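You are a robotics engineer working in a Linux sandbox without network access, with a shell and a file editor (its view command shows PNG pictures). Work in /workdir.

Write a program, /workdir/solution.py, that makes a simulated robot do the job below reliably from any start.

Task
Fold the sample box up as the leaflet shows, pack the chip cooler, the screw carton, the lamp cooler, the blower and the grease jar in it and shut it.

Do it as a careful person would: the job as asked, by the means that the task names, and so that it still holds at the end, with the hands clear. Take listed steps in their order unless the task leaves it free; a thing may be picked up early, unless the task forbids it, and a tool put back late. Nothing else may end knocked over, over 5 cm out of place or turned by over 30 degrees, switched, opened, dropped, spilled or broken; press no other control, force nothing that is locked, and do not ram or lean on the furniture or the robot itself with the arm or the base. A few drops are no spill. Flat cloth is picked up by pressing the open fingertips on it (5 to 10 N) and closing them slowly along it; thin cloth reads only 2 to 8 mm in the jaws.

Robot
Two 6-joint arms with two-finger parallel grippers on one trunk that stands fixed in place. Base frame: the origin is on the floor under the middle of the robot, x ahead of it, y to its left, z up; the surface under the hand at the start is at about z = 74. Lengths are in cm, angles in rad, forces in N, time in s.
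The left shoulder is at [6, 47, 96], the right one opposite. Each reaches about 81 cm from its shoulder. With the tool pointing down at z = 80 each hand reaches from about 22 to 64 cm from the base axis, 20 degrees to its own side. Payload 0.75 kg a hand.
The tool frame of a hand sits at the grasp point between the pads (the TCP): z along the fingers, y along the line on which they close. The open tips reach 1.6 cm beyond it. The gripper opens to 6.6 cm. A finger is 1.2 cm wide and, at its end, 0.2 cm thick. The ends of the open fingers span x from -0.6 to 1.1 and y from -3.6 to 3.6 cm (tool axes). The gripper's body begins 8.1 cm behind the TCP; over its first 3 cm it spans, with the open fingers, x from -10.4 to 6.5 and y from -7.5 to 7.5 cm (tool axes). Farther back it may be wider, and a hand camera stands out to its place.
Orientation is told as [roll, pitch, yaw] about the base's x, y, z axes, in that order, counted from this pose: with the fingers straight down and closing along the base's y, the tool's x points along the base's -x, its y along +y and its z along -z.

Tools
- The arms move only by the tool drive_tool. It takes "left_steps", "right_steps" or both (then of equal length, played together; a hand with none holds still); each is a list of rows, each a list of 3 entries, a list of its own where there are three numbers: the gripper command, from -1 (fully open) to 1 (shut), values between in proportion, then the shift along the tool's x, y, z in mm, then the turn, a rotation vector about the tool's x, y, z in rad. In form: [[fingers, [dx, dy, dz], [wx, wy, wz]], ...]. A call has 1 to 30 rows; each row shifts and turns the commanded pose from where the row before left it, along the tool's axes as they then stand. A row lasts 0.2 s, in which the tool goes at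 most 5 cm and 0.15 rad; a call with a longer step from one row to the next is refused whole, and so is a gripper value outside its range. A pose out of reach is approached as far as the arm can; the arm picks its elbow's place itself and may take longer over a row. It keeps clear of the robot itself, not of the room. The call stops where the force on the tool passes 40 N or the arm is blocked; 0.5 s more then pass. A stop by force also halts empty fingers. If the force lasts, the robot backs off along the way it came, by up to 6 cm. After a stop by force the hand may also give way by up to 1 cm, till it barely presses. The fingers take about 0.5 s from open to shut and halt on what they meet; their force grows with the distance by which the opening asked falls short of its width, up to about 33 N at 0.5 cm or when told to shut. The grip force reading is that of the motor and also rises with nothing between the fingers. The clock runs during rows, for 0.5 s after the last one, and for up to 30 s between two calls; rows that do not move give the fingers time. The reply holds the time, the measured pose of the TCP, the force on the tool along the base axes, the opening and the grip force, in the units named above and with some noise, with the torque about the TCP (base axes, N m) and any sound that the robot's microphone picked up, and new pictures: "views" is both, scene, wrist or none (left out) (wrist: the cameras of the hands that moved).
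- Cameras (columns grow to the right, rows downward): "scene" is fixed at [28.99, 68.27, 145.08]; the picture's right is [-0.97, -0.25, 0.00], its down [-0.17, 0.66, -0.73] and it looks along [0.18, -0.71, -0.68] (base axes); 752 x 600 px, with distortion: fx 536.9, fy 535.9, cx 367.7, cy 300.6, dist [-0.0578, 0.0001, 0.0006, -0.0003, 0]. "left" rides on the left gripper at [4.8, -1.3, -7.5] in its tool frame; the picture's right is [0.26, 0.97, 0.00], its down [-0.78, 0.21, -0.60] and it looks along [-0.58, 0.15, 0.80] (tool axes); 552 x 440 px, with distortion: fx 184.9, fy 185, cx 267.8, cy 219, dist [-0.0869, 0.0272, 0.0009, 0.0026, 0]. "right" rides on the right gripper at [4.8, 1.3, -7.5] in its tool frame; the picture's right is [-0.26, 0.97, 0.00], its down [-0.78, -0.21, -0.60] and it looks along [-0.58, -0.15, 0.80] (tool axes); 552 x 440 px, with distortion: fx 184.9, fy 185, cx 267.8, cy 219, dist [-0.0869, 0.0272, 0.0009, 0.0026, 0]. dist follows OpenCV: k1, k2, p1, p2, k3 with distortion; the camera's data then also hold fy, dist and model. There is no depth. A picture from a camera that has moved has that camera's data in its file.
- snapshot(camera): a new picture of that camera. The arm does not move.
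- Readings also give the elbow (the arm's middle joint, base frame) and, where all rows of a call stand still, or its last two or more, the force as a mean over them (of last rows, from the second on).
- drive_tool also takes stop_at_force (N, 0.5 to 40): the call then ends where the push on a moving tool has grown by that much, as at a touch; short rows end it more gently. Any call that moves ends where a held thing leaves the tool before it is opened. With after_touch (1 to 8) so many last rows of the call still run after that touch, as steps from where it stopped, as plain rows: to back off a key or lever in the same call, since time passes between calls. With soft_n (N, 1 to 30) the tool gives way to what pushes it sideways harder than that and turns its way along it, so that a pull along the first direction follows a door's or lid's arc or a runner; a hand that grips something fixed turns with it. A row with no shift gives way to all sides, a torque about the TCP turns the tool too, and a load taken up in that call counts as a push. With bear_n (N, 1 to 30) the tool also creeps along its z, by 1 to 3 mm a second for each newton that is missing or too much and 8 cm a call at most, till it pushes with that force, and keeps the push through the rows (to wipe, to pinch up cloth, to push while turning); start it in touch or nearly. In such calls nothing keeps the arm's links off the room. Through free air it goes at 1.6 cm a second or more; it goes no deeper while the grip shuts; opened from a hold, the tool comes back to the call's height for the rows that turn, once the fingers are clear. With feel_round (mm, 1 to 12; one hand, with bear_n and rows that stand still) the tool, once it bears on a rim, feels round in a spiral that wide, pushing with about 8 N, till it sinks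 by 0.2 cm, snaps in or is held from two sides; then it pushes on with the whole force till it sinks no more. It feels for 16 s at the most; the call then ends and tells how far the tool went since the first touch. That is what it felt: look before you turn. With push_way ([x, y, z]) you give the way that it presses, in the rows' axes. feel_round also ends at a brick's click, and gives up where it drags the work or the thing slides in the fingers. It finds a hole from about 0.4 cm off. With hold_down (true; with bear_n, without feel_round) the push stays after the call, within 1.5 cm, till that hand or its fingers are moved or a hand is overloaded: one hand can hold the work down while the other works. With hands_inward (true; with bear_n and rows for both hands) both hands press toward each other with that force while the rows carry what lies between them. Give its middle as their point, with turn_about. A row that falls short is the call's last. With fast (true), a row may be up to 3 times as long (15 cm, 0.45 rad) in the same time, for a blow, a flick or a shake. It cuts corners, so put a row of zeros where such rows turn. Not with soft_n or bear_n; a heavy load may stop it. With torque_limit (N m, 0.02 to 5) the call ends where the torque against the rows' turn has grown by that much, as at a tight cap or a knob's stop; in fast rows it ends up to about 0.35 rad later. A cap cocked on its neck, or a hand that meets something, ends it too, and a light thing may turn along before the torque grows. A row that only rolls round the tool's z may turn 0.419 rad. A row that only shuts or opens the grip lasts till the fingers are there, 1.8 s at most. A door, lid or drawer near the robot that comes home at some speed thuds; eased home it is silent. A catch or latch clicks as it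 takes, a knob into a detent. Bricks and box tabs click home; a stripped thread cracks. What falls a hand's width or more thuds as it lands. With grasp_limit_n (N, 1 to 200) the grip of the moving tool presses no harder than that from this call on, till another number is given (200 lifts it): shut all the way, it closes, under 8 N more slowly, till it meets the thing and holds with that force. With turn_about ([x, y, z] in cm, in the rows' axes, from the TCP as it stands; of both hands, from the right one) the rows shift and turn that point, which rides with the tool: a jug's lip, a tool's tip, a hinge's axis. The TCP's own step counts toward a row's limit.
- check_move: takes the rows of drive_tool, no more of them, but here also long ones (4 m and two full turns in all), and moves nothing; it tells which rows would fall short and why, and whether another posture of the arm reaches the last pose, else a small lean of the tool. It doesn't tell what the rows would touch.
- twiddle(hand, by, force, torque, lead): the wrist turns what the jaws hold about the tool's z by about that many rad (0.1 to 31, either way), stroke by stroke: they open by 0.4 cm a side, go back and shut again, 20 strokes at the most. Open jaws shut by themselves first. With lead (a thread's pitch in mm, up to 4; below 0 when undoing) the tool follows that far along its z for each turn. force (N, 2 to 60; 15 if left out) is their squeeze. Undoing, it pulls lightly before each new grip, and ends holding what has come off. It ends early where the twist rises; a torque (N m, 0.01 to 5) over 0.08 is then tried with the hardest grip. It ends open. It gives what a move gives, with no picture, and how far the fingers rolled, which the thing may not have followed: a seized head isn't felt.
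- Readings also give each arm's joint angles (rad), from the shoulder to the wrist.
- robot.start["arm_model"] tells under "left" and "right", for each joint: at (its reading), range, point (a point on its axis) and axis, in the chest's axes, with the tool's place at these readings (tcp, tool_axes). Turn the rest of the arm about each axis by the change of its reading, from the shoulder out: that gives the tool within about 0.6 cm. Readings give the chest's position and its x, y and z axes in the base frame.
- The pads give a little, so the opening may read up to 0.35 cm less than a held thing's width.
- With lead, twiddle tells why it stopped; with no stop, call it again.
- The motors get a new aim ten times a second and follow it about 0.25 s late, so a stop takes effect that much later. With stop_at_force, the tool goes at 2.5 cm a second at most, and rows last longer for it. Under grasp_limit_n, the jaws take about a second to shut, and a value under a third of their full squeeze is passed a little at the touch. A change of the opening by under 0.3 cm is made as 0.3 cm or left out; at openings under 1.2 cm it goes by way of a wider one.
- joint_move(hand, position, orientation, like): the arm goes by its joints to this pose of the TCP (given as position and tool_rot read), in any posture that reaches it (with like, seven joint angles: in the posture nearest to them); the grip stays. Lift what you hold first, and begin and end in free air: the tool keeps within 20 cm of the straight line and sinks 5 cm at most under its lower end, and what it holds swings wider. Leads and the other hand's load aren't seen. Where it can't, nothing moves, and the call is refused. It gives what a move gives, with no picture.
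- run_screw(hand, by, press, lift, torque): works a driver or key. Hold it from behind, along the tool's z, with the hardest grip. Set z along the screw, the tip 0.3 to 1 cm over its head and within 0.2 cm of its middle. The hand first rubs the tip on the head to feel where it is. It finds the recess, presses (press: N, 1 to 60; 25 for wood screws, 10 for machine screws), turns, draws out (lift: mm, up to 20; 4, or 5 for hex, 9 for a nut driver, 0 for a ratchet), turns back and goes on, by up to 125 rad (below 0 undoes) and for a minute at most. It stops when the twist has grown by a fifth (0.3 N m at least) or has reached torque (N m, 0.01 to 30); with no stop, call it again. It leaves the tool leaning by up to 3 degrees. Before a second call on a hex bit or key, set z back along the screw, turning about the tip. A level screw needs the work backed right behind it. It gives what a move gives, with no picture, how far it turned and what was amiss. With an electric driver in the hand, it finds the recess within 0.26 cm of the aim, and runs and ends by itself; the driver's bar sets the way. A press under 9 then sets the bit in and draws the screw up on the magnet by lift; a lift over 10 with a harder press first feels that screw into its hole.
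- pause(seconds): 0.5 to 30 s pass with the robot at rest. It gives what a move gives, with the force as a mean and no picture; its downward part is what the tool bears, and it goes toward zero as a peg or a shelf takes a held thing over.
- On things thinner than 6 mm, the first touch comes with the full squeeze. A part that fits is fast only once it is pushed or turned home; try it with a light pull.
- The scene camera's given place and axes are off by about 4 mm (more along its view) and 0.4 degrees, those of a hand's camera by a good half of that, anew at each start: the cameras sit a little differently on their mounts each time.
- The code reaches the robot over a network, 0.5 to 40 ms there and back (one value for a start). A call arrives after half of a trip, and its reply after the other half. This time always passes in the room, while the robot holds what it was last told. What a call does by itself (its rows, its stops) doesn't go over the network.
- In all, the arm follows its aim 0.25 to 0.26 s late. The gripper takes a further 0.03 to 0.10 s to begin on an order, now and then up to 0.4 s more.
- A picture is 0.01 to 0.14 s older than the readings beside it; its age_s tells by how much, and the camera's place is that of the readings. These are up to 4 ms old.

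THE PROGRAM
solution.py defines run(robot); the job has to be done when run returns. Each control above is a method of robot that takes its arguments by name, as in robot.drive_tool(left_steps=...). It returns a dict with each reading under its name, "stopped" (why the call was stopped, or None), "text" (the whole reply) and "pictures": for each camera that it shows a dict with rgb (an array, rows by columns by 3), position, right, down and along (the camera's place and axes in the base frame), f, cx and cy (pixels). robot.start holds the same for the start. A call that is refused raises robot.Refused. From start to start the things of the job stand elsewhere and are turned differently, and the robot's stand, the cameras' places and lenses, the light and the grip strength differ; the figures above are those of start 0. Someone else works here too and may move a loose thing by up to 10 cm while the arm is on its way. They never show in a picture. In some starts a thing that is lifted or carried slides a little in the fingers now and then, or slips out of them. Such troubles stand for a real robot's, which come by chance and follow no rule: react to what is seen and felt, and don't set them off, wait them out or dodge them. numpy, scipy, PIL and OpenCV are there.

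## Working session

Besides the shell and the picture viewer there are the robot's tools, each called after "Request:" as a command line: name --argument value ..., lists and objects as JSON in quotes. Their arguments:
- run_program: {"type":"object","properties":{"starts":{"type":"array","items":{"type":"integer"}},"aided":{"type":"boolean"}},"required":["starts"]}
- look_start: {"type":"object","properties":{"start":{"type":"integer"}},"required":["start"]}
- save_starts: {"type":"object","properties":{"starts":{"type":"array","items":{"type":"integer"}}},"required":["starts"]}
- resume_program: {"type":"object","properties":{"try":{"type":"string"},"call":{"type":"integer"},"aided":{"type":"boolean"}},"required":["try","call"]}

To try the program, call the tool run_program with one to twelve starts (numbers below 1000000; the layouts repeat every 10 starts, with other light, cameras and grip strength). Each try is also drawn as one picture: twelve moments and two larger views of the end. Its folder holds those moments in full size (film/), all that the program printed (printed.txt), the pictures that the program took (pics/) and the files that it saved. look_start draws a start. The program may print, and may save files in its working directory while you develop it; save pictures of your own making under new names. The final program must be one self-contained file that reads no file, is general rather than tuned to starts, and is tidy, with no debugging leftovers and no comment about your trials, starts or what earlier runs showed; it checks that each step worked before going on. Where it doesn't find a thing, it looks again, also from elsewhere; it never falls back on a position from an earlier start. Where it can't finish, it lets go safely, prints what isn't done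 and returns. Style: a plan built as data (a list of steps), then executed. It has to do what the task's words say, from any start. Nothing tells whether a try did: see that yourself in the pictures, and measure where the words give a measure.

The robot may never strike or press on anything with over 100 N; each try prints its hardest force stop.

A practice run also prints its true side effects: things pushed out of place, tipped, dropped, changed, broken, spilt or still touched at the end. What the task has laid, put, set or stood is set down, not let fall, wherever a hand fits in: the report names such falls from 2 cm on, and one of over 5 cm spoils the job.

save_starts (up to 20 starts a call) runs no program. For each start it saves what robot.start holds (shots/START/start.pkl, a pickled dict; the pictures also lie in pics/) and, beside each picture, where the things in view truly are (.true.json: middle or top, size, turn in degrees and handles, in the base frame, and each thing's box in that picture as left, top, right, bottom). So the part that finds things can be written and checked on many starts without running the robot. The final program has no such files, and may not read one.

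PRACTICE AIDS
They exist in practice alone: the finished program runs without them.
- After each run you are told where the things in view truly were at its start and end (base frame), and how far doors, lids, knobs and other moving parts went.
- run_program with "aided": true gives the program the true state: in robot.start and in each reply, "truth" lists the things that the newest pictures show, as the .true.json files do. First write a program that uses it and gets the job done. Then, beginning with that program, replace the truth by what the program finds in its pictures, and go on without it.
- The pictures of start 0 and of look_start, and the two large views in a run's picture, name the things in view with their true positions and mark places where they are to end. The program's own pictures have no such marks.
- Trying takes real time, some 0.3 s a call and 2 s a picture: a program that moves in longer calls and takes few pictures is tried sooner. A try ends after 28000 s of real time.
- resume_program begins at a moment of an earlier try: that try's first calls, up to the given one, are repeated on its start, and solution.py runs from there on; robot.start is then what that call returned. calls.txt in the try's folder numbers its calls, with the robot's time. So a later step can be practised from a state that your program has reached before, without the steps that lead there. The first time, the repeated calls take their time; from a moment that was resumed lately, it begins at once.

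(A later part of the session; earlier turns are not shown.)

```bash
cd /workdir/dev; ./n 077_start0 | head -40; ./n 077_start3
```

```text
/workdir/runs/077_start0
0 == 0 survey
104 survey [8, 8] True
104 == 1 find_goods
106 == 2 lift_side near 26
106 stance near 6.5 -1 1.4
110 look#0 449 0.95 [41. 3.2 3.9] | d[-0.3 -0.3 -0.1] 
119 pin u-1.7 [-1.6 0.1] [4.9 -0.6] gap6.6 g7.0 F[6. -1. 20.] n2 [41.4 3.5 4.] 
121 lift [25.9 12. 6.4] [-1.3 0.1] [3.7 1.1] gap5.12 g0.9 F[-1. 2. 14.] n1 [41.3 3.5 4.] 
125 look#1 525 0.93 [41. 3.2 4.1] n2 | d[-0.3 -0.3 0.1] n1
125 stance near_back -12.5 1 0.1
130 look#2 446 0.90 [41. 3.3 4.2] n3 | d[-0.3 -0.2 0.2] n1
140 pin u-0.9 [-0.9 0.] [5.7 -0.2] gap6.52 g6.5 F[-0. -3. 17.] [41.4 3.4 4.] 
142 lift [18.5 13.7 6.4] [0.1 0.1] [4.9 1.3] gap4.96 g0.8 F[-1. -1. 10.] [41.3 3.5 4.] 
146 look#3 431 0.89 [41. 3.2 4.3] n5 | d[-0.3 -0.3 0.3] 
146 stance near 4.3 -1 0.5
151 look#4 509 0.98 [41. 3.2 4.1] n3 nB-2 | d[-0.3 -0.3 0.1] 
161 pin u-1.7 [-1.6 0.1] [4.8 -0.1] gap6.48 g7.0 F[5. -4. 20.] [41.5 3.5 4.] 
163 lift [25.1 14.5 6.3] [-1.2 0.2] [3.2 1.2] gap4.48 g0.7 F[1. -1. 11.] [41.4 3.5 4.] 
167 look#5 517 0.98 [41.1 3.2 4.2] n2 nB-2 | d[-0.4 -0.3 0.2] 
167 stance near_back -12.5 1 0.1
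172 look#6 436 0.92 [41.2 3.2 4.4] n3 | d[-0.3 -0.3 0.4] 
182 pin u-0.9 [-0.9 -0.] [5.6 -0.3] gap6.52 g7.0 F[-1. -4. 18.] [41.6 3.3 5.] 
184 lift [18.5 13.7 6.4] [-0.2 0.1] [4.9 1.3] gap5.24 g1.0 F[-4. 4. 12.] [41.6 3.4 5.] 
188 look#7 449 0.90 [41.4 2.8 4.9] n5 | d[-0.3 -0.3 -0.1] 
188 stance near 6.5 -1 0.5
193 look#8 440 0.94 [41.3 2.7 4.8] nB-3 | d[-0.4 -0.4 -0.2] 
203 pin u-1.7 [-1.5 0.1] [5. -0.1] gap6.52 g8.0 F[3. 1. 20.] [41.7 3.1 5.] 
205 lift [22.5 14.5 6.4] [-1.2 0.1] [3.8 1.3] gap5.12 g0.0 F[-4. 5. 14.] [41.6 3.1 5.] 
209 look#9 522 0.94 [41.3 2.8 4.8] n1 nB-3 | d[-0.3 -0.3 -0.2] 
209 stance near_back -12.5 1 0.3
214 look#10 438 0.91 [41.3 2.8 5.] n4 | d[-0.3 -0.3 -0.] 
223 pin u-0.9 [-0.8 -0.1] [5.7 -0.3] gap6.52 g7.9 F[1. -4. 18.] [41.7 3. 5.] 
226 lift [18.5 13.7 6.4] [0.2 -0.] [4.5 1.1] gap4.44 g0.0 F[-0. 0. 14.] [41.7 3.1 5.] 
230 look#11 442 0.89 [41.3 2.8 5.1] n6 | d[-0.3 -0.3 0.1] 
230 stance near 6.5 -1 0.5
234 look#12 447 0.97 [41.2 2.8 4.9] nB-3 | d[-0.4 -0.3 -0.1] 
244 pin u-1.7 [-1.6 0.1] [4.9 -0.1] gap6.44 g7.8 F[3. -0. 18.] [41.8 3.1 5.] 
246 lift [22.8 14.5 6.3] [-1. 0.2] [3.1 1.1] gap4.2 g0.7 F[1. -0. 12.] [41.7 3.1 5.] 
251 look#13 495 0.93 [41.4 2.8 5.1] n1 nB-2 | d[-0.3 -0.3 0.1] 
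/workdir/runs/077_start3
0 == 0 survey
105 survey [8, 8] True
105 == 1 find_goods
106 == 2 lift_side near 26
106 stance near 6.5 -1 0.0
110 look#0 407 0.82 [43.6 5.3 5.3] | d[0.4 -0.3 -0.7] 
120 pin u-1.7 [-1.5 0.2] [5. -0.5] gap6.54 g5.6 F[2. 5. 21.] [43.2 5.6 6.] 
122 lift [25.6 12. 6.4] [-1.3 0.2] [3.6 1.1] gap4.98 g1.7 F[1. 5. 11.] [43.1 5.6 6.] 
127 look#1 475 0.83 [43.5 5.3 5.3] n2 | d[0.3 -0.3 -0.7] 
127 stance near_back -12.5 1 0.1
132 look#2 403 0.70 [43.6 5.4 5.4] n2 | d[0.4 -0.2 -0.6] 
142 pin u-0.9 [-0.8 0.1] [5.7 -0.2] gap6.54 g4.9 F[-5. 2. 20.] [43.3 5.5 6.] 
143 lift [18.6 13.7 6.5] [-0.5 0.1] [4.8 1.3] gap5.43 g1.3 F[-2. 3. 12.] [43.2 5.6 6.] 
148 look#3 401 0.73 [43.6 5.3 5.3] n1 | d[0.4 -0.2 -0.7] 
148 stance near_back -12.5 1 0.1
149 look#4 430 0.71 [43.7 5.3 5.4] n2 | d[0.5 -0.2 -0.6] 
160 pin u-0.9 [-0.8 0.1] [5.7 -0.1] gap6.5 g4.2 F[-4. 0. 20.] [43.4 5.4 6.] 
161 lift [18.4 13.7 6.4] [-0.5 0.1] [4.8 1.3] gap5.43 g0.8 F[-3. 4. 13.] [43.3 5.6 6.] 
163 lift [36.8 30.3 6.3] [0.1 0.2] [2.4 1.4] gap2.55 g0.4 F[-3. 7. 9.] [43. 5.8 5.] 
168 look#5 391 0.76 [43.7 5.1 5.] nB1 | d[0.4 -0.3 -0.] 
168 stance near_back -12.5 1 0.1
170 look#6 425 0.70 [43.7 5.2 5.1] n2 | d[0.4 -0.2 0.1] 
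180 pin u-0.9 [-0.9 0.1] [5.7 -0.2] gap6.57 g5.7 F[-1. -2. 22.] [43.4 5.3 6.] 
181 lift [17.7 12.8 6.5] [-0.8 0.1] [5.5 1.5] gap6.5 g4.1 F[-3. 6. 14.] nB17 [43.4 5.3 6.] 
182 lift [36.2 29.5 6.3] [-0.9 0.2] [4.7 3.1] gap6.31 g3.4 F[-5. 17. 22.] nB35 [43.4 5.3 6.] 
188 look#7 401 0.71 [43.8 5.1 5.3] nB24 | d[0.4 -0.2 -0.7] nB13
188 stance near 6.5 -1 0.1
192 look#8 408 0.82 [43.7 5. 5.4] n1 nB18 | d[0.3 -0.3 -0.6] nB13
203 pin u-1.7 [-1.6 0.2] [4.9 -0.5] gap6.54 g5.2 F[5. 0. 23.] nB13 [43.4 5.3 6.] 
204 lift [27.1 12. 6.3] [-1.4 0.2] [4.1 1.2] gap5.62 g0.2 F[-3. 3. 14.] nB13 [43.3 5.3 6.] 
206 lift [52.4 32. 5.9] [-1.3 0.2] [1.5 1.6] gap3.15 g0.0 F[-8. 0. 13.] nB13 [43.2 5.5 6.] 
210 look#9 465 0.80 [43.7 5.1 5.4] n2 nB16 | d[0.3 -0.3 -0.6] nB13
210 stance near 10.4 -1 0.0
212 look#10 388 0.81 [43.7 5.2 5.3] n2 nB15 | d[0.3 -0.2 -0.7] nB13
222 pin u-1.9 [-1.9 0.1] [4.6 -0.1] gap6.54 g6.4 F[2. 0. 21.] n1 nB13 [43.6 5.4 6.] 
224 lift [25.6 14.5 6.4] [-1.8 0.2] [4.4 1.7] gap6.38 g5.6 F[-6. 4. 16.] n15 nB28 [43.4 5.4 6.] 
226 lift [48.5 32. 6.] [-1.8 0.2] [3.5 3.] gap6.0 g5.3 F[-18. 3. 22.] n35 nB32 fB3 K4 [43.4 5.5 5.] 
231 look#11 503 0.82 [43.7 5.2 5.2] n14 nB16 | d[0.3 -0.2 0.2] n14 nB14 fB1
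231 stance near 6.5 -1 0.5
232 look#12 383 0.82 [43.7 5.2 5.1] n14 nB22 | d[0.3 -0.2 0.1] n14 nB14 fB1
242 pin u-1.8 [-1.7 0.1] [4.8 -0.] gap6.5 g6.2 F[1. 5. 21.] n14 nB14 fB1 [43.4 5.4 6.] 
244 lift [36.4 14.5 6.2] [-1.7 0.2] [4.3 1.7] gap6.27 g6.3 F[-4. 1. 17.] n34 nB14 fB1 [43.4 5.5 6.] 
246 lift [59.1 32. 5.8] [-1.8 0.2] [3.4 3.] gap5.89 g5.1 F[-18. 5. 23.] n54 nB14 fB1 [43.4 5.4 5.] 
251 look#13 383 0.79 [43.7 5.2 5.3] n24 nB22 | d[0.3 -0.3 0.3] n25 nB14 fB1
251 stance near 6.5 -1 0.5
252 look#14 407 0.81 [43.7 5.2 5.2] n24 nB22 | d[0.3 -0.3 0.2] n25 nB14 fB1
262 pin u-2.1 [-2.1 0.2] [4.2 -0.] gap6.31 g5.7 F[2. 6. 21.] n25 nB14 fB1 [43.4 5.4 6.] 
264 lift [47.7 14.5 5.8] [-1.8 0.2] [4. 1.6] gap5.93 g5.0 F[-3. -0. 15.] n43 nB14 fB1 [43.3 5.5 5.] 
265 lift [71.3 32. 5.3] [-1.9 0.2] [2.9 2.8] gap5.43 g5.2 F[-19. 6. 24.] n65 nB14 fB1 [43.3 5.5 5.] 
270 look#15 362 0.74 [43.7 5.2 5.2] n30 nB19 | d[0.4 -0.3 0.2] n31 nB14 fB1
270 == 3 turn_side near (44, 21, 4)
270 take ('near', 0, -1, 0) 0.0
273 look#16 323 0.71 [43.7 5.2 5.2] n31 nB19 | d[0.4 -0.3 0.2] n31 nB14 fB1
277 took l tip[-10.7 -0.2 1.7] err[0.2 -0.2 0.] gap0.95 g21.4 F[-3. 5. 6.] n32 nB14 fB1 [45.9 6. 7.] 
282 look#17 303 0.94 [45.7 19.5 1.8] n31 nB18 | d[0.4 -0.2 -0.2] n31 nB14 fB1
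282 take ('near', 0, -1, 0) 0.0
284 look#18 315 0.94 [45.7 19.5 1.7] n31 nB18 | d[0.4 -0.2 -0.3] n31 nB14 fB1
288 took l tip[-10.8 0. 1.8] err[0.2 0. 0.1] gap0.87 g20.9 F[-5. 9. 7.] n33 nB14 fB1 [48. 20.1 4.] 
292 look#19 302 0.99 [46.6 20.4 3.7] n31 nB18 | d[0.3 -0.3 -0.3] n31 nB14 fB1
292 take ('near', 0, -1, 0) 0.0
294 look#20 305 0.97 [46.7 20.4 3.6] n31 nB18 | d[0.4 -0.3 -0.4] n31 nB14 fB1
298 took l tip[-10.8 -0.3 1.7] err[0.1 -0.3 -0.] gap0.91 g21.0 F[-3. 0. 8.] n33 nB14 fB1 [48.6 21. 6.] 
302 look#21 291 0.98 [46.4 21. 4.7] n32 nB18 | d[0.4 -0.3 -0.3] n31 nB14 fB1
302 take ('near', 4.5, -1, 0) 4.6
304 look#22 335 0.95 [46.4 21.1 4.8] n31 nB16 | d[0.4 -0.2 -0.2] n31 nB14 fB1
308 took l tip[-11.2 4.3 2.6] err[0.1 -0.2 0.1] gap0.57 g20.3 F[-5. 6. 7.] n45 nB14 fB1 [47.8 21.5 5.] 
312 over l tip[-7.1 4.5 3.8] err[0.9 -0. 2.2] gap0.8 g21.5 F[-10. 9. 26.] n112 nB13 fB1 K-4 L3 [47.8 21.5 5.] 
319 look#23 339 0.90 [47.9 21.2 5.1] n59 nB14 | d[0.3 -0.2 0.1] n58 nB13 fB1
319 take ('near', 0, 1, 0) 0.0
328 look#24 385 0.78 [47.9 21.8 4.9] n59 nB14 | d[0.3 0.4 -0.1] n58 nB13 fB1
332 took l tip[-9.8 0.2 2.] err[0.4 0.2 0.1] gap0.72 g10.0 F[6. -2. 7.] n73 nB13 fB1 [48.7 21.6 6.] 
336 look#25 568 0.88 [44.8 20.3 4.] n58 nB13 | d[0.4 -0.2 0.] n58 nB13 fB1
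336 take ('near', 4.5, 1, 0) 3.9
338 look#26 401 0.91 [44.8 20.3 4.] n58 nB13 | d[0.4 -0.2 -0.] n58 nB13 fB1
343 took l tip[-10.1 4.6 2.8] err[0.2 0.1 0.1] gap0.8 g20.6 F[0. -0. 8.] n65 nB13 fB1 [46. 20.6 5.] 
347 over l tip[-7.9 4.6 2.] err[-0. 0.1 0.5] gap0.3 g21.1 F[-14. 8. 11.] n139 nF-4 nB-4 fB1 [44.2 20.4 4.] 
352 look#27 504 0.70 [44.5 20.1 3.9] n75 nB11 | d[0.3 -0.3 -0.1] n73 nB3 fB1
352 == 4 lift_side far 36 (42, 20, 3)
352 stance far_back 12.5 -1 14.2
364 look#28 616 0.80 [44.5 20.4 4.2] n75 nB11 | d[0.3 -0. 0.2] n73 fF1 nB3
374 pin u-0.9 [-0.6 -0.1] [5.8 -0.2] gap6.38 g5.9 F[5. -5. 22.] n72 fF1 nB3 [44.2 20.2 4.] 
375 lift [18.5 14. 6.3] [-0.5 -0.] [4.8 1.1] gap5.43 g0.1 F[-6. 3. 14.] n72 fF1 nB3 [44.1 20.3 4.] 
377 lift [36.8 31. 6.2] [-0.3 0.] [2. 1.2] gap2.62 g0.1 F[-5. 8. 14.] n72 fF1 nB3 [43.7 20.4 4.] 
382 look#29 654 0.77 [44.2 20.2 3.7] n74 nB10 | d[0.2 0.1 -0.3] n72 fF1 nB3
382 stance far_back 12.5 -1 11.8
383 look#30 647 0.81 [44.3 20.2 3.7] n74 nB10 | d[0.3 0.1 -0.3] n72 fF1 nB3
393 pin u-0.9 [-0.7 -0.1] [5.8 -0.2] gap6.5 g4.5 F[-3. -3. 18.] n72 nB3 [43.9 20. 4.] 
395 lift [17.7 13. 6.4] [-0.4 -0.] [4.3 1.] gap4.9 g0.9 F[-0. -0. 12.] n72 nB3 [43.7 20.2 4.] 
400 look#31 649 0.78 [44.1 20.2 3.6] n74 nB10 | d[0.3 0.1 -0.4] n72 nB3
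400 stance far_back 12.5 -1 10.9
402 look#32 628 0.80 [44.1 20.2 3.6] n74 nB9 | d[0.3 0.1 -0.4] n72 nB3
412 pin u-0.9 [-0.7 -0.1] [5.7 -0.2] gap6.38 g6.0 F[-5. -3. 22.] n72 nB3 [43.7 19.9 3.] 
413 lift [18.5 14. 6.3] [-0.6 -0.] [4.2 1.] gap4.98 g0.8 F[-4. 1. 13.] n72 nB3 fB1 [43.7 20. 3.] 
418 look#33 674 0.78 [44. 20. 3.] n74 nB9 fB3 | d[0.3 0. 0.] n72 nB3 fB1
418 stance far_back 12.5 -1 11.3
419 look#34 635 0.78 [44. 20. 3.1] n74 nB9 fB2 | d[0.3 0. 0.1] n72 nB3 fB1
429 pin u-0.9 [-0.7 -0.1] [5.8 -0.2] gap6.5 g4.8 F[7. -6. 22.] n72 nB3 [43.6 19.8 3.] 
432 lift [18.6 12. 6.4] [-0.5 -0.] [4.3 0.9] gap4.83 g1.3 F[-1. -0. 12.] n72 nB3 fB1 [43.5 20. 3.] 
436 look#35 676 0.78 [43.8 20. 2.9] n74 nB9 fB1 | d[0.3 0.1 -0.1] n72 nB3 fB1
436 stance far_back 12.5 -1 10.2
437 look#36 638 0.78 [43.8 20. 2.9] n74 nB8 fB2 | d[0.3 0.1 -0.1] n72 nB3 fB1
447 pin u-0.9 [-0.8 -0.1] [5.7 -0.2] gap6.5 g3.9 F[-5. -3. 21.] n72 nB3 [43.4 19.8 3.] 
449 lift [18.9 12. 6.4] [-0.6 -0.] [4.4 0.9] gap5.05 g0.9 F[-0. -2. 13.] n72 nB3 [43.3 19.9 3.] 
454 look#37 668 0.78 [43.7 20. 2.7] n74 nB8 | d[0.3 0.1 -0.3] n72 nB3
454 stance far_back 12.5 -1 9.9
455 look#38 633 0.79 [43.7 19.9 2.8] n74 nB8 fB1 | d[0.3 0. -0.2] n72 nB3
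465 pin u-0.9 [-0.8 -0.1] [5.7 -0.2] gap6.5 g4.0 F[4. -5. 21.] n72 nB3 [43.3 19.7 3.] 
467 lift [19.1 13. 6.4] [-0.5 -0.] [4.4 1.] gap5.05 g0.9 F[0. 0. 12.] n72 nB3 [43.2 19.8 3.] 
472 look#39 660 0.77 [43.5 19.8 2.5] n74 nB8 fB5 | d[0.3 0. -0.5] n72 nB3
472 stance far_back 12.5 -1 9.8
474 look#40 646 0.79 [43.6 19.8 2.5] n74 nB8 | d[0.4 0. -0.5] n72 nB3
484 pin u-0.9 [-0.7 -0.1] [5.8 -0.2] gap6.5 g4.2 F[-5. -2. 20.] n72 nB3 [43.2 19.6 2.] 
486 lift [18.7 13. 6.4] [-0.7 -0.] [4.2 1.] gap4.98 g1.2 F[-4. 1. 13.] n72 nB3 fB1 [43.1 19.7 3.] 
490 look#41 694 0.79 [43.5 19.7 2.2] n74 nB8 fB2 | d[0.3 0.1 -0.8] n72 nB3 fB1
490 stance far_back 12.5 -1 10.0
492 look#42 628 0.78 [43.4 19.7 2.2] n74 nB8 fB2 | d[0.2 0.1 -0.8] n72 nB3 fB1
502 pin u-0.9 [-0.7 -0.1] [5.8 -0.2] gap6.42 g5.1 F[4. -6. 22.] n72 nB3 fB1 [43.1 19.5 2.] 
504 lift [18.7 12. 6.3] [-0.5 -0.] [4.4 0.9] gap4.98 g1.1 F[6. -3. 12.] n72 nB3 fB1 [43. 19.5 2.] 
508 look#43 674 0.77 [43.3 19.6 2.] n74 nB7 | d[0.3 0. -0.] n72 nB3 fB1
508 stance far_back 12.5 -1 9.5
510 look#44 638 0.78 [43.3 19.6 2.] n73 nB7 | d[0.3 0. -0.] n72 nB3 fB1
520 pin u-0.9 [-0.8 -0.1] [5.7 -0.2] gap6.46 g5.9 F[4. -5. 24.] n72 nB3 fB1 [43. 19.4 2.] 
521 lift [18.2 13. 6.4] [-0.7 0.] [5.5 1.3] gap6.38 g4.6 F[-7. 7. 14.] n72 nB3 fB15 [43. 19.4 2.] 
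523 lift [36.8 30. 6.2] [-0.8 0.] [4.8 2.7] gap6.23 g4.6 F[-11. 17. 21.] n72 nB3 fB31 [43. 19.3 2.] 
528 look#45 678 0.79 [43.3 19.4 1.9] n74 nB7 fB12 | d[0.3 0.1 -0.1] n72 nB3 fB12
528 stance far 10.4 1 0.5
533 look#46 447 0.73 [43.3 19.3 1.8] n74 nB7 fB11 | d[0.3 -0. -0.2] n72 nB3 fB12
539 pin u-1.9 [-1.9 -0.1] [4.7 -0.3] gap6.57 g6.2 F[12. -4. 15.] n72 nB3 fB8 [42.7 19.2 2.] 
541 lift [27.9 18. 6.4] [-1.9 0.] [4.2 1.9] gap6.35 g5.7 F[12. -2. 7.] n72 f22 nB3 fB24 K2 [42.7 19.3 2.] 
542 lift [55.2 39. 5.9] [-2. 0.1] [2.6 3.7] gap5.81 g6.5 F[16. -3. 6.] n69 f47 nB3 fB26 K3 [42.6 19.2 3.] 
542 STOP row 1 (left hand): the held thing left the tool; the commanded pose is now the 
551 look#47 461 0.77 [42.8 19.7 0.1] n74 f17 nB6 fB8 | d[0.3 -0. 0.1] n69 f16 nB3 fB8
551 stance far 6.5 1 1.3
553 look#48 468 0.78 [42.8 19.6 0.1] n74 f16 nB6 fB8 | d[0.3 -0.1 0.1] n69 f16 nB3 fB8
559 pin u-1.8 [-1.8 -0.1] [4.7 -0.3] gap6.5 g5.3 F[10. -5. 18.] n69 f17 nB3 fB8 [42.3 19.7 0.] 
561 lift [43.4 18. 6.1] [-1.8 0.] [4. 1.8] gap6.08 g5.5 F[16. -6. 8.] n69 f44 nB3 fB8 [42.3 19.7 0.] 
563 lift [70.7 39. 5.5] [-2. 0.2] [2.3 3.5] gap5.36 g5.9 F[11. -3. 7.] n69 f74 nB3 fB8 [42.2 19.7 1.] 
568 look#49 441 0.77 [40.6 19.6 0.3] n74 f28 nB4 fB10 | d[0.2 -0. -0.7] n69 f31 nB3 fB8
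568 stance far 6.5 1 0.5
570 look#50 471 0.79 [40.7 19.6 0.3] n74 f28 nB4 fB13 | d[0.3 -0. -0.7] n69 f31 nB3 fB8
580 pin u-2.2 [-2.3 -0.] [4.2 -0.3] gap6.5 g6.1 F[2. -2. 25.] n69 f32 nB3 fB8 [40.3 19.6 0.] 
582 lift [58.8 18. 5.7] [-2.3 0.] [3. 1.7] gap5.55 g5.2 F[14. -7. 9.] n69 f65 nB3 fB8 [40.3 19.6 0.] 
584 lift [89.6 39. 4.7] [-2.3 0.2] [0.5 2.3] gap3.46 g2.0 F[4. 1. 10.] n69 f106 nB3 fB7 [40.3 19.6 0.] 
584 STOP row 1 (left hand): the held thing left the tool; the commanded pose is now the 
593 look#51 352 0.76 [39.3 19.4 0.6] n73 f65 nB3 fB8 | d[0.1 -0.2 -0.4] n69 f68 nB3 fB7
593 == 5 turn_side far (38, 21, 2)
593 take ('far', 0, -1, 0) 0.0
603 look#52 443 0.60 [39.4 20.2 0.6] n73 f65 nB3 fB9 | d[0.2 0.6 -0.4] n69 f68 nB3 fB7
607 took l tip[10.2 0.4 1.7] err[0. 0.4 -0.2] gap0.23 g21.3 F[-2. 1. 8.] n69 f88 nB3 fB7 [38.8 19.6 1.] 
611 look#53 473 0.67 [37.8 20.8 1.8] n73 f65 nB2 fB9 | d[0.2 0.7 -0.2] n69 f68 nB3 fB7
611 take ('far', -2, 1, 0) 3.4
620 look#54 395 0.81 [37.9 20. 1.8] n73 f67 nB2 fB9 | d[0.3 -0.1 -0.2] n69 f68 nB3 fB7
624 took l tip[9.9 -1.9 2.5] err[-0.2 0.1 -0.2] gap0.34 g21.4 F[-1. -0. 11.] n69 f81 nB3 fB7 [36.7 20.2 1.] 
628 over l tip[8.2 -2. 1.8] err[0.2 0. 0.2] gap0.3 g21.2 F[3. -2. 7.] n69 f138 fF-3 nB3 fB-3 [37.4 20.2 2.] 
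634 look#55 389 0.79 [37.9 20. 1.2] n73 f74 nB2 fB9 | d[0.3 -0.1 0.2] n69 f75 fF-1 nB3 fB4
```

View /workdir/start0/pics/000_scene.png

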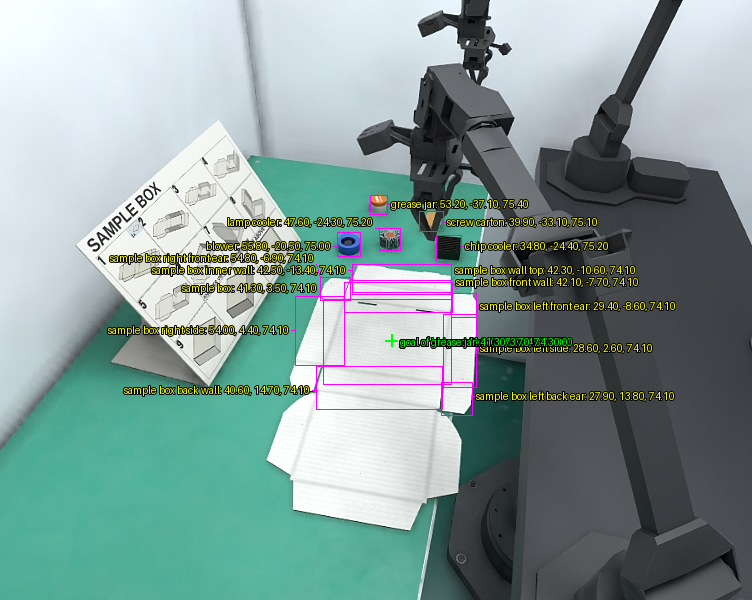

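```bash
cd /workdir/dev; ls -la old | head -60; cat exp.py; cat lid.py; cat off.py
```

```text
total 136
drwxr-xr-x 2 agent agent 4096 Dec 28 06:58 .
drwxr-xr-x 3 agent agent 4096 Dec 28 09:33 ..
-rw-r--r-- 1 agent agent 2088 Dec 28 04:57 an10.py
-rw-r--r-- 1 agent agent 1746 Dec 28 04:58 an11.py
-rw-r--r-- 1 agent agent  912 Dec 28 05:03 an12.py
-rw-r--r-- 1 agent agent  592 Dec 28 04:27 an2.py
-rw-r--r-- 1 agent agent 1408 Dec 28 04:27 an3.py
-rw-r--r-- 1 agent agent   92 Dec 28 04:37 an4.py
-rw-r--r-- 1 agent agent  921 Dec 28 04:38 an5.py
-rw-r--r-- 1 agent agent  805 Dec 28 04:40 an6.py
-rw-r--r-- 1 agent agent  760 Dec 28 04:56 an7.py
-rw-r--r-- 1 agent agent 2070 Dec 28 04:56 an8.py
-rw-r--r-- 1 agent agent  559 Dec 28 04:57 an9.py
-rw-r--r-- 1 agent agent 1996 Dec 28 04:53 c1.py
-rw-r--r-- 1 agent agent 2194 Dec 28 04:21 e1.py
-rw-r--r-- 1 agent agent 1396 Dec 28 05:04 e10.py
-rw-r--r-- 1 agent agent 1429 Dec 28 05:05 e11.py
-rw-r--r-- 1 agent agent 1433 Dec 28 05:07 e12.py
-rw-r--r-- 1 agent agent 1539 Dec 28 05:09 e13.py
-rw-r--r-- 1 agent agent 1908 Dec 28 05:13 e14.py
-rw-r--r-- 1 agent agent 1328 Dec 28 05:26 e15.py
-rw-r--r-- 1 agent agent 2220 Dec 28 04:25 e2.py
-rw-r--r-- 1 agent agent 1565 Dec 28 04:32 e3.py
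-rw-r--r-- 1 agent agent 1675 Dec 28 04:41 e4.py
-rw-r--r-- 1 agent agent 1014 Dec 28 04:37 e5.py
-rw-r--r-- 1 agent agent 1030 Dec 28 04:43 e6.py
-rw-r--r-- 1 agent agent 1090 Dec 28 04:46 e7.py
-rw-r--r-- 1 agent agent 1429 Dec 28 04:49 e8.py
-rw-r--r-- 1 agent agent 1368 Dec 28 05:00 e9.py
-rwxr-xr-x 1 agent agent  115 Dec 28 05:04 mk.sh
-rw-r--r-- 1 agent agent 1260 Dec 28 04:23 rect.py
-rw-r--r-- 1 agent agent 3620 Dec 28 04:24 refine.py
-rw-r--r-- 1 agent agent 1166 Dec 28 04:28 top.py
-rw-r--r-- 1 agent agent 1861 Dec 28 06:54 x1.py
def item_shots(s):
    D=[]
    def keep(tag,v):
        D.append(dict(tag=tag,png=cv2.imencode('.png',v.rgb)[1],T=v.T,K=v.K,d=v.d,truth={t['name']:t for t in s.rig.robot.lasttruth['truth']}))
    keep('scene',s.view('scene'))
    truth=dict(D[0]['truth']); arm=s.right
    for p,roll in (((46,-28,98),0),((46,-22,98),90)):
        s.go(arm,tip_pose(frame(lean(0,0),lean(90+roll,90)),p),rest=1); keep('over',s.view('right')); truth.update(D[-1]['truth'])
    for n in ('screw carton','chip cooler','lamp cooler','blower','grease jar'):
        p=np.array([*truth[n]['centre'][:2],74.5]); az=math.degrees(math.atan2(p[1]+47,p[0]-6)); tilt=10 if p[0]<52 else 25
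        T=tip_pose(frame(lean(az,tilt),lean(az+90,90)),p)
        s.go(arm,backed(T,8),rest=1); keep(n,s.view('right'))
    s.park(arm); keep('scene',s.view('scene'))
    pickle.dump(D,open('items.pkl','wb'))
Job.item_shots=item_shots
PLAN=[('survey',),('item_shots',)]
# flap: (where along its crease it is worked, how far out and how slanting it is pinched, how far it is turned)
LID_FLAPS = {'near_wing': (25.8, 2.8, 0.2, 120), 'far_wing': (25.8, 2.8, 0.2, 120), 'tuck': (0.0, 1.9, 0.0, 108)}


class Lidder(Builder):
    """The work on the lid, for which the right hand holds the box."""

    def lid_scoop(s, flip):
        """Tool poses in which the lower fingertip goes under the lid's end and takes it up."""
        stations = [(28.5, 0.9, -45), (23, 0.9, -45)] + [(r * math.cos(rad(a)), r * math.sin(rad(a)), 0.37 * a - 50) for a, r in
                                                          ((12, 23), (28, 23), (44, 23), (60, 23), (78, 23), (92, 21.5), (104, 19.5), (116, 19))]
        return [astride(crease(s.box.frames(), 'back', -2), *station, 6, flip, 1) for station in stations]

    def raise_lid(s, place):
        """Tips the box by its near side so that a finger gets under the lid, and bends the back wall upright."""
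        left, right = s.left, s.right
        s.park(left, width=6)
        swept = skin(s.box.frames(back=90, lid=45), ['base', 'near', 'near_front', 'front', 'rim', 'inner'])
        s.take_wall(right, ['near'], lambda handle, T: 2 * effort(right, [T, s.moved_with_box(T, place)]) + short_of(body_gap(T, right.side, swept), 4))
        s.drag(right, place)
        grip = right.aim
        flip = min(FLIPS, key=lambda f: effort(left, s.lid_scoop(f)))
        note('lid', flip, round(effort(left, s.lid_scoop(flip)), 1))
        for attempt in range(3):
            s.go(left, backed(s.lid_scoop(flip)[0], 6), width=6, rest=1)
            s.look(left, slid=0.5)
            path = s.lid_scoop(flip)
            s.rig.move({right: s.tipped(grip, 13 + 2 * attempt), left: path[0]}, speed=1.0, push={right: [0, 0, 0]}, rest=1)
            s.rig.move({left: path[1]}, speed=1.2, views='scene')
            where(s, left, 'under')
            s.rig.move({left: path[2], right: grip}, speed=1.2)
            s.rig.move({right: grip}, push={right: [0, 0, -10]})
            s.rig.move({left: path[3:]}, speed=2.0, rest=2)
            where(s, left, 'up')
            s.rig.move({left: path[-2:4:-1] + [backed(path[5], 7)]}, speed=2.5, rest=1)
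            s.box.expect('back', 30, 6)
            s.box.expect('lid', 10, 15)
            s.box.expect('tuck', 0, 4)
            s.look(left, slid=0.5)
            if s.box['back'] + s.box['lid'] > 33:
                s.leave_wall(right)
                return
        raise Failed('the lid could not be raised')

    def flap_frame(s, name, flip, **angles):
        """A lid flap's crease, and in it the tool's axes when it points down the lid with the jaws across it."""
        F = s.box.frames(**angles)
        H = crease(F, name, LID_FLAPS[name][0])
        return H, frame(-H[:3, :3].T @ F[IX['lid'], :3, 1], [0, 0, flip])

    def flap_turn(s, name, flip):
        """Tool poses in which the pinched flap is turned up; for the tuck the lid sinks meanwhile, which spares the wrist."""
        (at, radius, slant, last), path = LID_FLAPS[name], []
        for share in np.linspace(0, 1, 6):
            sink = share * (s.box['back'] + s.box['lid'] - 27) * (name == 'tuck')
            (H, R), turn = s.flap_frame(name, flip, lid=s.box['lid'] - sink), ry(-rad(s.box[name] + share * (last - s.box[name])))
            path.append(H @ tip_pose(turn @ frame(R[:, 2] - [slant, 0, 0], R[:, 1]), turn[:, 0] * radius))
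        return path

    def wing_squeeze(s, name, flip):
        """Tool poses and openings in which one finger takes a raised wing on round and the other backs the lid."""
        (H, R), path, gaps = s.flap_frame(name, flip), [], []
        for angle, off, slack, roll in ((s.box[name], 1.8, 1.4, 48), (s.box[name], 0.4, 1.4, 48), (82, 0.2, 1.1, 46), (96, 0.2, 0.5, 42),
                                        (106, 0.2, 0.2, 37), (124, 0.2, 0.15, 28), (145, 0.2, 0.15, 17), (160, 0.2, 0.1, 10)):
            front, (inward, _, across) = ry(-rad(angle))[:, 0] * 3.3 + [off, 0, 0.15 * (angle > 120)], (ry(rad(roll)) * [-1, 1, 1]).T
            gaps.append(min(OPEN, (front[2] + slack) / across[2]))
            path.append(H @ tip_pose(frame(R[:, 2] + 0.2 * inward, across * flip), front - across * gaps[-1] / 2 - 0.6 * inward))
        return path, gaps

    def fold_flap(s, name, rest):
        """Bends a wing or the tuck flat against the lid, so that it springs back to a right angle."""
        arm = s.left
        if not s.right.push.any():
            s.hold(s.right, 3.0, [T for n in LID_FLAPS for T in s.flap_turn(n, 1)[::5]])
        for attempt in range(6):
            if s.box[name] > rest:
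                return
            turn = s.box[name] < 42

            def poses(flip):
                return s.flap_turn(name, flip) if turn else s.wing_squeeze(name, flip)[0]
            flip = min(FLIPS, key=lambda f: effort(arm, poses(f)) + 0.05 * abs(arm.joints(poses(f)[0], None)[0][5] - arm.q[5]))
            note('flap', name, turn, flip, round(effort(arm, poses(flip)), 1))
            s.go(arm, backed(poses(flip)[0], 10 if name != 'tuck' else 5), width=5, rest=1)
            s.look(arm, slid=0.5)
            if turn:
                path = poses(flip)
                s.rig.move({arm: path[0]}, speed=1.5)
                s.rig.move({arm: path[:1] * 4}, width=np.linspace(3.6, 0, 4), grasp_limit_n=200, rest=1)
                where(s, arm, 'pinched')
                s.rig.move({arm: path[1:]}, speed=1.5, rest=2)
                where(s, arm, 'turned')
                s.rig.move({arm: path[-2:2:-1]}, speed=2)
                s.rig.move({arm: path[3]}, width=2.0, rest=1)
                s.box.expect(name, rest_after(LID_FLAPS[name][3]), 15)
            else:
                path, gaps = s.wing_squeeze(name, flip)
                s.rig.move({arm: path[0]}, width=gaps[0])
                s.rig.move({arm: path[1:3]}, width=gaps[1:3], speed=1.2, push={arm: -1.5 * s.flap_frame(name, flip)[0][:3, 0]})
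                where(s, arm, 'square')
                s.rig.move({arm: path[3:6]}, width=gaps[3:6], speed=0.8)
                where(s, arm, 'half')
                s.rig.move({arm: path[6:]}, width=gaps[6:], speed=0.7, push={arm: [0, 0, 0]})
                s.rig.move({arm: path[-1]}, width=gaps[-1] - 0.3 * max(0, attempt - 1), rest=4)
                where(s, arm, 'squeezed')
                s.rig.move({arm: path[-2:1:-1] + [path[0]]}, width=gaps[-2:1:-1] + gaps[:1], speed=1.5)
                s.box.expect(name, 88, 20)
            s.rig.move({arm: backed(arm.aim, 10 if name != 'tuck' else 5)}, speed=2.5, rest=1)
            s.box.expect('back', s.box['back'], 8)
            s.box.expect('lid', s.box['lid'], 5)
            s.box.expect('tuck', s.box['tuck'], max(5, s.box.doubt[3 + IX['tuck']]))
            s.look(arm, slid=0.5)
        raise Failed(f'the {name} does not stay bent')
import os
HERE=os.path.dirname(os.path.abspath(__file__))
for f in open(HERE+'/parts.txt').read().split(): exec(compile(open(HERE+'/'+f+'.py').read(),f+'.py','exec'))
import pickle,time,json,sys,glob
from PIL import Image
np.set_printoptions(linewidth=200,suppress=True,precision=2)
def note(*a): print(*a)
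def draw(sight,F,k=2):
    v=sight.view; im=cv2.resize(v.rgb,None,fx=k,fy=k,interpolation=cv2.INTER_CUBIC)
    def dots(uv,c):
        for p in uv:
            if np.all(np.abs(p)<3000): cv2.circle(im,(int((p[0]+.5)*k),int((p[1]+.5)*k)),1,c,-1)
    for i,P in enumerate(OUTLINES):
        Q=np.array([[*(a+(b-a)*t),0] for a,b in sides_of(P)[:len(P)] for t in np.linspace(0,1,14)]); uv,ok=v.sees(xf(F[i],Q)); dots(uv[ok],(255,0,255))
    m=np.abs(sight.misses(F))<2; n=len(sight.edge)
    e=v.proj(sight.eye+sight.edge*20); dots(e[m[:n]],(0,0,255)); dots(e[~m[:n]],(255,0,0))
    b=v.proj(sight.eye+sight.brown*20); dots(b[m[n:]],(0,255,255)); dots(b[~m[n:]],(255,255,0))
    return im
def sheet(ims,out='/tmp/m.png',cols=2,w=700):
    h=int(w*.8); rows=(len(ims)+cols-1)//cols; M=np.zeros((rows*h,cols*w,3),np.uint8)
    for j,im in enumerate(ims): M[j//cols*h:j//cols*h+h,j%cols*w:j%cols*w+w]=cv2.resize(im,(w,h),interpolation=cv2.INTER_AREA)
    Image.fromarray(M).save(out)
def rundir(r): return glob.glob(f'{HERE}/../runs/{r}*')[0]
def shots(r): return pickle.load(open(rundir(r)+'/shots.pkl','rb'))
def toview(d):
    T,K=d['T'],d['K']
    return View(dict(rgb=cv2.imdecode(d['png'],1),right=T[:3,0],down=T[:3,1],along=T[:3,2],position=T[:3,3],f=K[0,0],fy=K[1,1],cx=K[0,2],cy=K[1,2],dist=d['d']))
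class Fake:
    def __init__(s,k=0): s.start=pickle.load(open(f'{HERE}/../shots/{k}/start.pkl','rb'))
```

```bash
cd /workdir/dev; for f in e10 e11 e12 e13 e14 e15; do echo "--- $f"; cat old/$f.py; done; cat kin.py
```

```text
--- e10
def run(robot):
    rig,L,R,B=setup0(robot)
    p0=np.array([40.81,3.31,4.01]); p1=np.array([41,17.5,0])
    def at(t,z): 
        Bt=box_pose(*(p0+(p1-p0)*t)); return {L:poke(L,xf(Bt,[0,22,z]),5),R:poke(R,xf(Bt,[-2,-16.5,z]),20)}
    rig.travel(at(0,8),width=0); rig.move(at(0,1.2),free=True); rig.move(at(0,.14),speed=.5); rep(rig,'touch')
    rig.move(at(0,.1),push={L:[0,0,-7],R:[0,0,-7]}); rep(rig,'press')
    for t in (.25,.5,.75,1):
        rig.move(at(t,.1),speed=1,views='scene' if t==1 else None); rep(rig,f'drag{t}')
    up(rig,(L,R)); park(rig,R); B=tbox(rig); F=panel_frames(B,np.zeros(15)); a=L
    def rp(t): rep(rig,t,a); print('    ',tips(a,H),rig.last[a.hand+'_grip_force'])
    H=crease(F,'far',6); G=lambda u,w,phi,gap:astride(H,u,w,phi,gap,0,1)
    rig.travel({a:G(-.9,8,-2.5,6.6)},width=OPEN)
    rig.move({a:G(-.9,1.2,-2.5,6.6)},free=True); rig.move({a:G(-.9,.14,-2.5,6.6)},speed=.4); rp('touch')
    rig.move({a:G(-.9,.1,-2.5,6.6)},push={a:[0,0,-15]}); rp('press')
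    rig.move({a:G(-.9,.1,-2.5,5.8)},width=5.8); rp('w')
    for phi in (5,15,25,35,45):
        rig.move({a:G(-.8,0.1,phi,5.8)},width=0,speed=.8,grasp_limit_n=8,views='both' if phi==45 else None); rp(f'phi{phi}')
        if a.gap<4.5: break
    rig.move({a:G(-.8,0.1,45,6.6)},width=6.6); rp('open')
    rig.move({a:[G(-1.2,1,20,6.6),G(-1.2,1,-2,6.6)]},push={a:[0,0,0]},views='both'); rp('back')
    save()
--- e11
def run(robot):
    rig,L,R,B=setup0(robot); a=L
    def rp(t):
        T=inv(H)@a.now; i,o=[xf(T,[.38,s*flip*a.gap/2,1.6]) for s in(-1,1)]
        print(f"{t:7s} in{np.round(i,2)} out{np.round(o,2)} gap{a.gap} g{rig.last[a.hand+'_grip_force']} F{np.round(a.force)}",truth(rig.last)[30:],rig.last['stopped'] or '')
    for name,at,Lf,flip,lim in (('far_wing',23,4.32,1,None),('tuck',0,4.3,1,6)):
        F=panel_frames(tbox(rig),np.zeros(15))
        H=crease(F,name,at); G=lambda u,w,phi,gap:astride(H,u,w,phi,gap,0,flip)
        rig.travel({a:G(-1.4,8,-2.5,6.3)},width=6.3)
        rig.move({a:G(-1.4,1.2,-2.5,6.3)},free=True); rig.move({a:G(-1.4,.14,-2.5,6.3)},speed=.4,views='wrist'); rp('touch')
        rig.move({a:G(-1.4,.1,-2.5,6.3)},push={a:[0,0,-15]}); rp('press')
        rig.move({a:G(-1.4,.1,-2.5,5.8)},width=5.8); rp('w')
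        rig.move({a:G(-1.4,.1,-2.5,5.5)},width=5.5,views='wrist'); rp('w')
        for phi in (0,2,5,10,15,20,25,30,35,40,45):
            if lim: rig.move({a:G(-1.4,0.1,phi,5.6)},width=0,speed=.8,grasp_limit_n=lim)
            else:
                w=5.5 if phi<20 else 5.2; rig.move({a:G(-1.4,0.1,phi,w)},width=w,speed=.8)
            rp(f'phi{phi}')
            if a.gap<4.5: break
        rig.move({a:G(-1.4,0.1,phi,6.6)},width=6.6,grasp_limit_n=200,views='both'); rp('open')
        rig.move({a:[G(-1.4,1,phi/2,6.6),G(-1.4,8,0,6.6)]},push={a:[0,0,0]},views='both'); rp('back')
    save()
--- e12
def run(robot):
    rig,L,R,B=setup0(robot); a=L
    def rp(t):
        T=inv(H)@a.now; i,o=[xf(T,[.38,s*flip*a.gap/2,1.6])[::2] for s in(-1,1)]
        print(f"{t:6s} {np.round(i,2)} {np.round(o,2)} gap{a.gap} g{rig.last[a.hand+'_grip_force']} F{np.round(a.force)}",angles(rig.last),rig.last['stopped'] or '')
    for name,at,Lf,flip in (('tuck',0,4.3,1),):
        F=panel_frames(tbox(rig),np.zeros(15))
        H=crease(F,name,at); G=lambda u,w,phi,gap:astride(H,u,w,phi,gap,0,flip)
        rig.travel({a:G(-1.8,8,-2.5,6.6)},width=6.6)
        for phis in ((5,15,25,30),(10,20,30,40,45),(10,20,30,40)):
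            th=rad(tq(rig.last)[IX[name]]); e=Lf*math.cos(th)+.14*math.sin(th); u=max(e+.45-6.6,-2.5); w=e-u
            rig.move({a:G(u,1.,-2.5,6.6)},free=True); rig.move({a:G(u,.14,-2.5,6.6)},speed=.4,views='wrist'); rp('touch')
            rig.move({a:G(u,.1,-2.5,6.6)},push={a:[0,0,-18]})
            rig.move({a:G(u,.1,-2.5,w)},width=0,grasp_limit_n=11,rest=3); rp('w')
            for phi in phis:
                rig.move({a:G(u,0.1,phi,a.gap)},speed=.8,views='both' if phi==phis[-1] else None); rp(f'phi{phi}')
                if a.gap<2: break
            rig.move({a:G(u,0.3,phi,a.gap)},push={a:[0,0,0]})
            rig.move({a:G(u,0.6,phi,6.6)},width=6.6); rp('open')
            rig.move({a:[G(u,1,phi/2,6.6),G(u,1.5,0,6.6)]},views='both'); rp('back')
    rig.take(robot.pause(seconds=20)); rp('pause')
    save()
--- e13
def run(robot):
    rig,L,R,B=setup0(robot); a=L; a.width=a.gap
    def rp(t):
        T=inv(H)@a.now; i,o=[xf(T,[.38,s*flip*a.gap/2,1.6])[::2] for s in(-1,1)]
        print(f"{t:6s} {np.round(i,2)} {np.round(o,2)} gap{a.gap} g{rig.last[a.hand+'_grip_force']} F{np.round(a.force)}",angles(rig.last),rig.last['stopped'] or '')
    name,at,Lf,flip='tuck',0,4.3,1
    F=panel_frames(box_pose(40.81,3.01,4),np.zeros(15))
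    H=crease(F,name,at); G=lambda u,w,phi,gap:astride(H,u,w,phi,gap,0,flip)
    u=-1.5
    rig.move({a:G(u,1.,-2.5,6.6)},free=True); rig.move({a:G(u,.14,-2.5,6.6)},speed=.4,views='wrist'); rp('touch')
    rig.move({a:G(u,.1,-2.5,6.6)},push={a:[0,0,-14]})
    rig.move({a:G(u,.1,-2.5,5.4)},width=0,grasp_limit_n=11,rest=3); rp('w')
    for phi in (10,20,30,40):
        rig.move({a:G(u,0.1,phi,a.gap-.3)},speed=.8); rp(f'phi{phi}')
    def release(u,phi):
        rig.move({a:G(u,0.3,phi,a.gap)},push={a:[0,0,0]})
        rig.move({a:G(u,0.5,phi,6.6)},width=6.6); rig.move({a:G(u,1.,0,6.6)},rest=5,views='both'); rp('rest')
    release(u,40)
    for phi,hold in ((0,0),(0,15),(20,0),(40,0),(40,15)):
        u=-.2
        rig.move({a:G(u,.5,0,6.6)},free=True); rig.move({a:G(u,.1,0,6.6)},speed=.4);rig.move({a:G(u,.1,0,6.6)},push={a:[0,0,-10]})
        rig.move({a:[G(u,.1,0,g) for g in (5,4,3,2,1,.28)]},width=[5,4,3,2,1,0],grasp_limit_n=15,rest=3); rp('shut')
        if phi: rig.move({a:G(u,.1,phi,.28)},speed=.8,rest=2)
        if hold: rig.take(robot.pause(seconds=hold))
        rp('bent'); release(u,phi)
    save()
--- e14
def run(robot):
    rig,L,R,B=setup0(robot); a=L; a.width=a.gap
    def rp(t):
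        T=inv(H)@a.now; i,o=[xf(T,[.38,s*flip*a.gap/2,1.6])[::2] for s in(-1,1)]
        print(f"{t:6s} {np.round(i,2)} {np.round(o,2)} gap{a.gap} g{rig.last[a.hand+'_grip_force']} F{np.round(a.force)}",angles(rig.last),rig.last['stopped'] or '')
    name,at,Lf,flip='tuck',0,4.3,1
    rig.move({a:pose(a.aim[:3,:3],a.aim[:3,3]+[0,0,5])},grasp_limit_n=200)
    F=panel_frames(box_pose(42.01,2.21,1),np.zeros(15))
    H=crease(F,name,at); G=lambda u,w,phi,gap:astride(H,u,w,phi,gap,0,flip)
    u=-4.3
    rig.move({a:[G(u,6,0,6.6),G(u,1.,0,6.6)]},free=True); rig.move({a:G(u,.14,0,6.6)},speed=.4,views='wrist'); rp('touch')
    rig.move({a:G(u,.1,0,6.6)},push={a:[0,0,-14]})
    for phi,g in ((15,6.6),(28,5.8),(35,4.6),(38,3.4),(38,2.4),(36,1.6),(30,1.2)):
        rig.move({a:G(u,0.1,phi,g)},width=[a.width,g],speed=.8,rest=2,views='both' if g<1.5 else None); rp(f'phi{phi}')
    rig.move({a:G(u,0.3,phi,g)},push={a:[0,0,0]})
    rig.move({a:G(u,0.5,phi,6.6)},width=6.6); rig.move({a:[G(u,1.,0,6.6),G(u,8.,0,6.6)]},rest=5,views='both'); rp('rest')
    for name,at,Lf,S in (('far_wing',23,4.32,16),):
        F=panel_frames(tbox(rig),np.zeros(15)); H=crease(F,name,at); u=-1.8; w=6.1
        rig.travel({a:G(u,8,-2.5,6.6)},width=6.6)
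        rig.move({a:G(u,1.,-2.5,6.6)},free=True); rig.move({a:G(u,.14,-2.5,6.6)},speed=.4,views='wrist'); rp('touch')
        rig.move({a:G(u,.1,-2.5,6.6)},push={a:[0,0,-20]})
        rig.move({a:G(u,.1,-2.5,w)},width=0,grasp_limit_n=S,rest=3); rp('w')
        for phi in (2,6,10,14,18,22,26,30):
            rig.move({a:G(u,0.1,phi,a.gap)},speed=.4); rp(f'phi{phi}')
            if a.gap<4.5: break
        rig.move({a:G(u,0.3,phi,a.gap)},push={a:[0,0,0]})
        rig.move({a:G(u,0.5,phi,6.6)},width=6.6); rig.move({a:[G(u,1.,0,6.6),G(u,8.,0,6.6)]},rest=5,views='both'); rp('rest')
    save()
--- e15
def run(robot):
    rig,L,R,B=setup0(robot); a=L
    def rp(t):
        T=inv(H)@a.now; i,o=[xf(T,[.38,s*flip*a.gap/2,1.6])[::2] for s in(-1,1)]
        print(f"{t:6s} {np.round(i,2)} {np.round(o,2)} gap{a.gap} g{rig.last[a.hand+'_grip_force']} F{np.round(a.force)}",angles(rig.last),(rig.last['stopped'] or '')[:30])
    for name,at,Lf,u in (('tuck',0,4.3,-1.9),('near_wing',23,4.32,-1.9),('near',4,5.12,-1.1)):
      for S,N,speed in ((14,22,.2),(14,22,.2)):
        F=panel_frames(tbox(rig),np.zeros(15)); H=crease(F,name,at)
        flip=min((1,-1),key=lambda f:strain(a,astride(H,u,.1,0,6.6,0,f))+.01*abs(a.joints(astride(H,u,.1,0,6.6,0,f),None)[0][5]))
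        G=lambda u,w,phi,gap:astride(H,u,w,phi,gap,0,flip)
        rig.travel({a:G(u,3,-2.5,6.6)},width=6.6)
        rig.move({a:G(u,1.,-2.5,6.6)},free=True); rig.move({a:G(u,.14,-2.5,6.6)},speed=.4,views='wrist')
        rig.move({a:G(u,.1,-2.5,6.6)},push={a:[0,0,-N]})
        rig.move({a:G(u,.1,-2.5,Lf-u)},width=0,grasp_limit_n=S,rest=3); rp(f'{name} {S}')
        phi=18
        rig.move({a:G(u,0.1,phi,a.gap-.1)},speed=speed); rp('phi')
        rig.move({a:G(u,0.3,phi,a.gap)},push={a:[0,0,0]})
        rig.move({a:G(u,0.5,phi,6.6)},width=6.6); rig.move({a:[G(u,1.,0,6.6),G(u,8.,0,6.6)]},rest=2); print('rest',angles(rig.last))
        if TQ[IX[name]]>1.5: break
def rz(a):
    c, s = math.cos(a), math.sin(a)
    return np.array([[c, -s, 0], [s, c, 0], [0, 0, 1.0]])


def ry(a):
    c, s = math.cos(a), math.sin(a)
    return np.array([[c, 0, s], [0, 1.0, 0], [-s, 0, c]])


def wrap(a):
    return (a + math.pi) % (2 * math.pi) - math.pi


class Chain:
    """Kinematics of one arm: waist, shoulder, elbow, forearm roll, wrist pitch, wrist roll."""
    CRANK = 0.196

    def __init__(s, start, hand):
        m = start['arm_model'][hand]
        P = np.array(m['point'])
        s.S = P[1] + [0, 0, round(start['chest position'][2], 1)]
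        s.L = [np.linalg.norm(P[3] - P[1]), np.linalg.norm(P[5] - P[3]), np.linalg.norm(np.array(m['tcp']) - P[5])]
        k = math.copysign(1, m['axis'][0][2])
        s.sign = np.array([k, 1, 1, k, 1, k])
        s.range = np.sort(np.delete(np.array(m['range']), 2, 0) * s.sign[:, None], 1)

    def read(s, angles):
        return np.delete(np.array(angles), 2) * s.sign

    def links(s, q):
        Z = rz(q[0])
        E = s.S + Z @ ry(q[1] + s.CRANK)[:, 2] * s.L[0]
        F = Z @ ry(q[1] + q[2])
        W = E + F[:, 2] * s.L[1]
        G = F @ rz(q[3])
        R = G @ ry(q[4]) @ rz(q[5])
        return E, W, pose(R, W + R[:, 2] * s.L[2]), np.array([[0, 0, 1], Z[:, 1], Z[:, 1], F[:, 2], G[:, 1], R[:, 2]])

    def fk(s, q):
        return s.links(q)[2]

    def jacobian(s, q):
        E, W, T, A = s.links(q)
        return np.vstack([np.cross(A, T[:3, 3] - np.array([s.S, s.S, E, W, W, W])).T, A.T])

    def ik(s, T, near=None):
        """Joint angles for a tool pose, and by how much (cm) it lies beyond the arm's reach."""
        w = T[:3, 3] - T[:3, 2] * s.L[2] - s.S
        az, r, d = math.atan2(w[1], w[0]), math.hypot(w[0], w[1]), np.linalg.norm(w)
        over = d - (s.L[0] + s.L[1])
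        d = min(d, s.L[0] + s.L[1] - 1e-3)
        a = math.atan2(r, w[2])
        a1 = a - math.acos(np.clip((s.L[0] ** 2 + d * d - s.L[1] ** 2) / (2 * s.L[0] * d), -1, 1))
        a2 = a + math.acos(np.clip((s.L[1] ** 2 + d * d - s.L[0] ** 2) / (2 * s.L[1] * d), -1, 1))
        M = (rz(az) @ ry(a2)).T @ T[:3, :3]
        p, r1, r2 = math.acos(np.clip(M[2, 2], -1, 1)), math.atan2(M[1, 2], M[0, 2]), math.atan2(M[2, 1], -M[2, 0])
        q = np.array([az, a1 - s.CRANK, a2 - a1 + s.CRANK, r1, p, r2])
        if near is not None:
            alt = q * [1, 1, 1, 1, -1, 1] + [0, 0, 0, math.pi, 0, math.pi]
            both = [near + wrap(c - near) for c in (q, alt)]
            q = min(both, key=lambda c: np.abs(c - near).sum())
        return q, over
```

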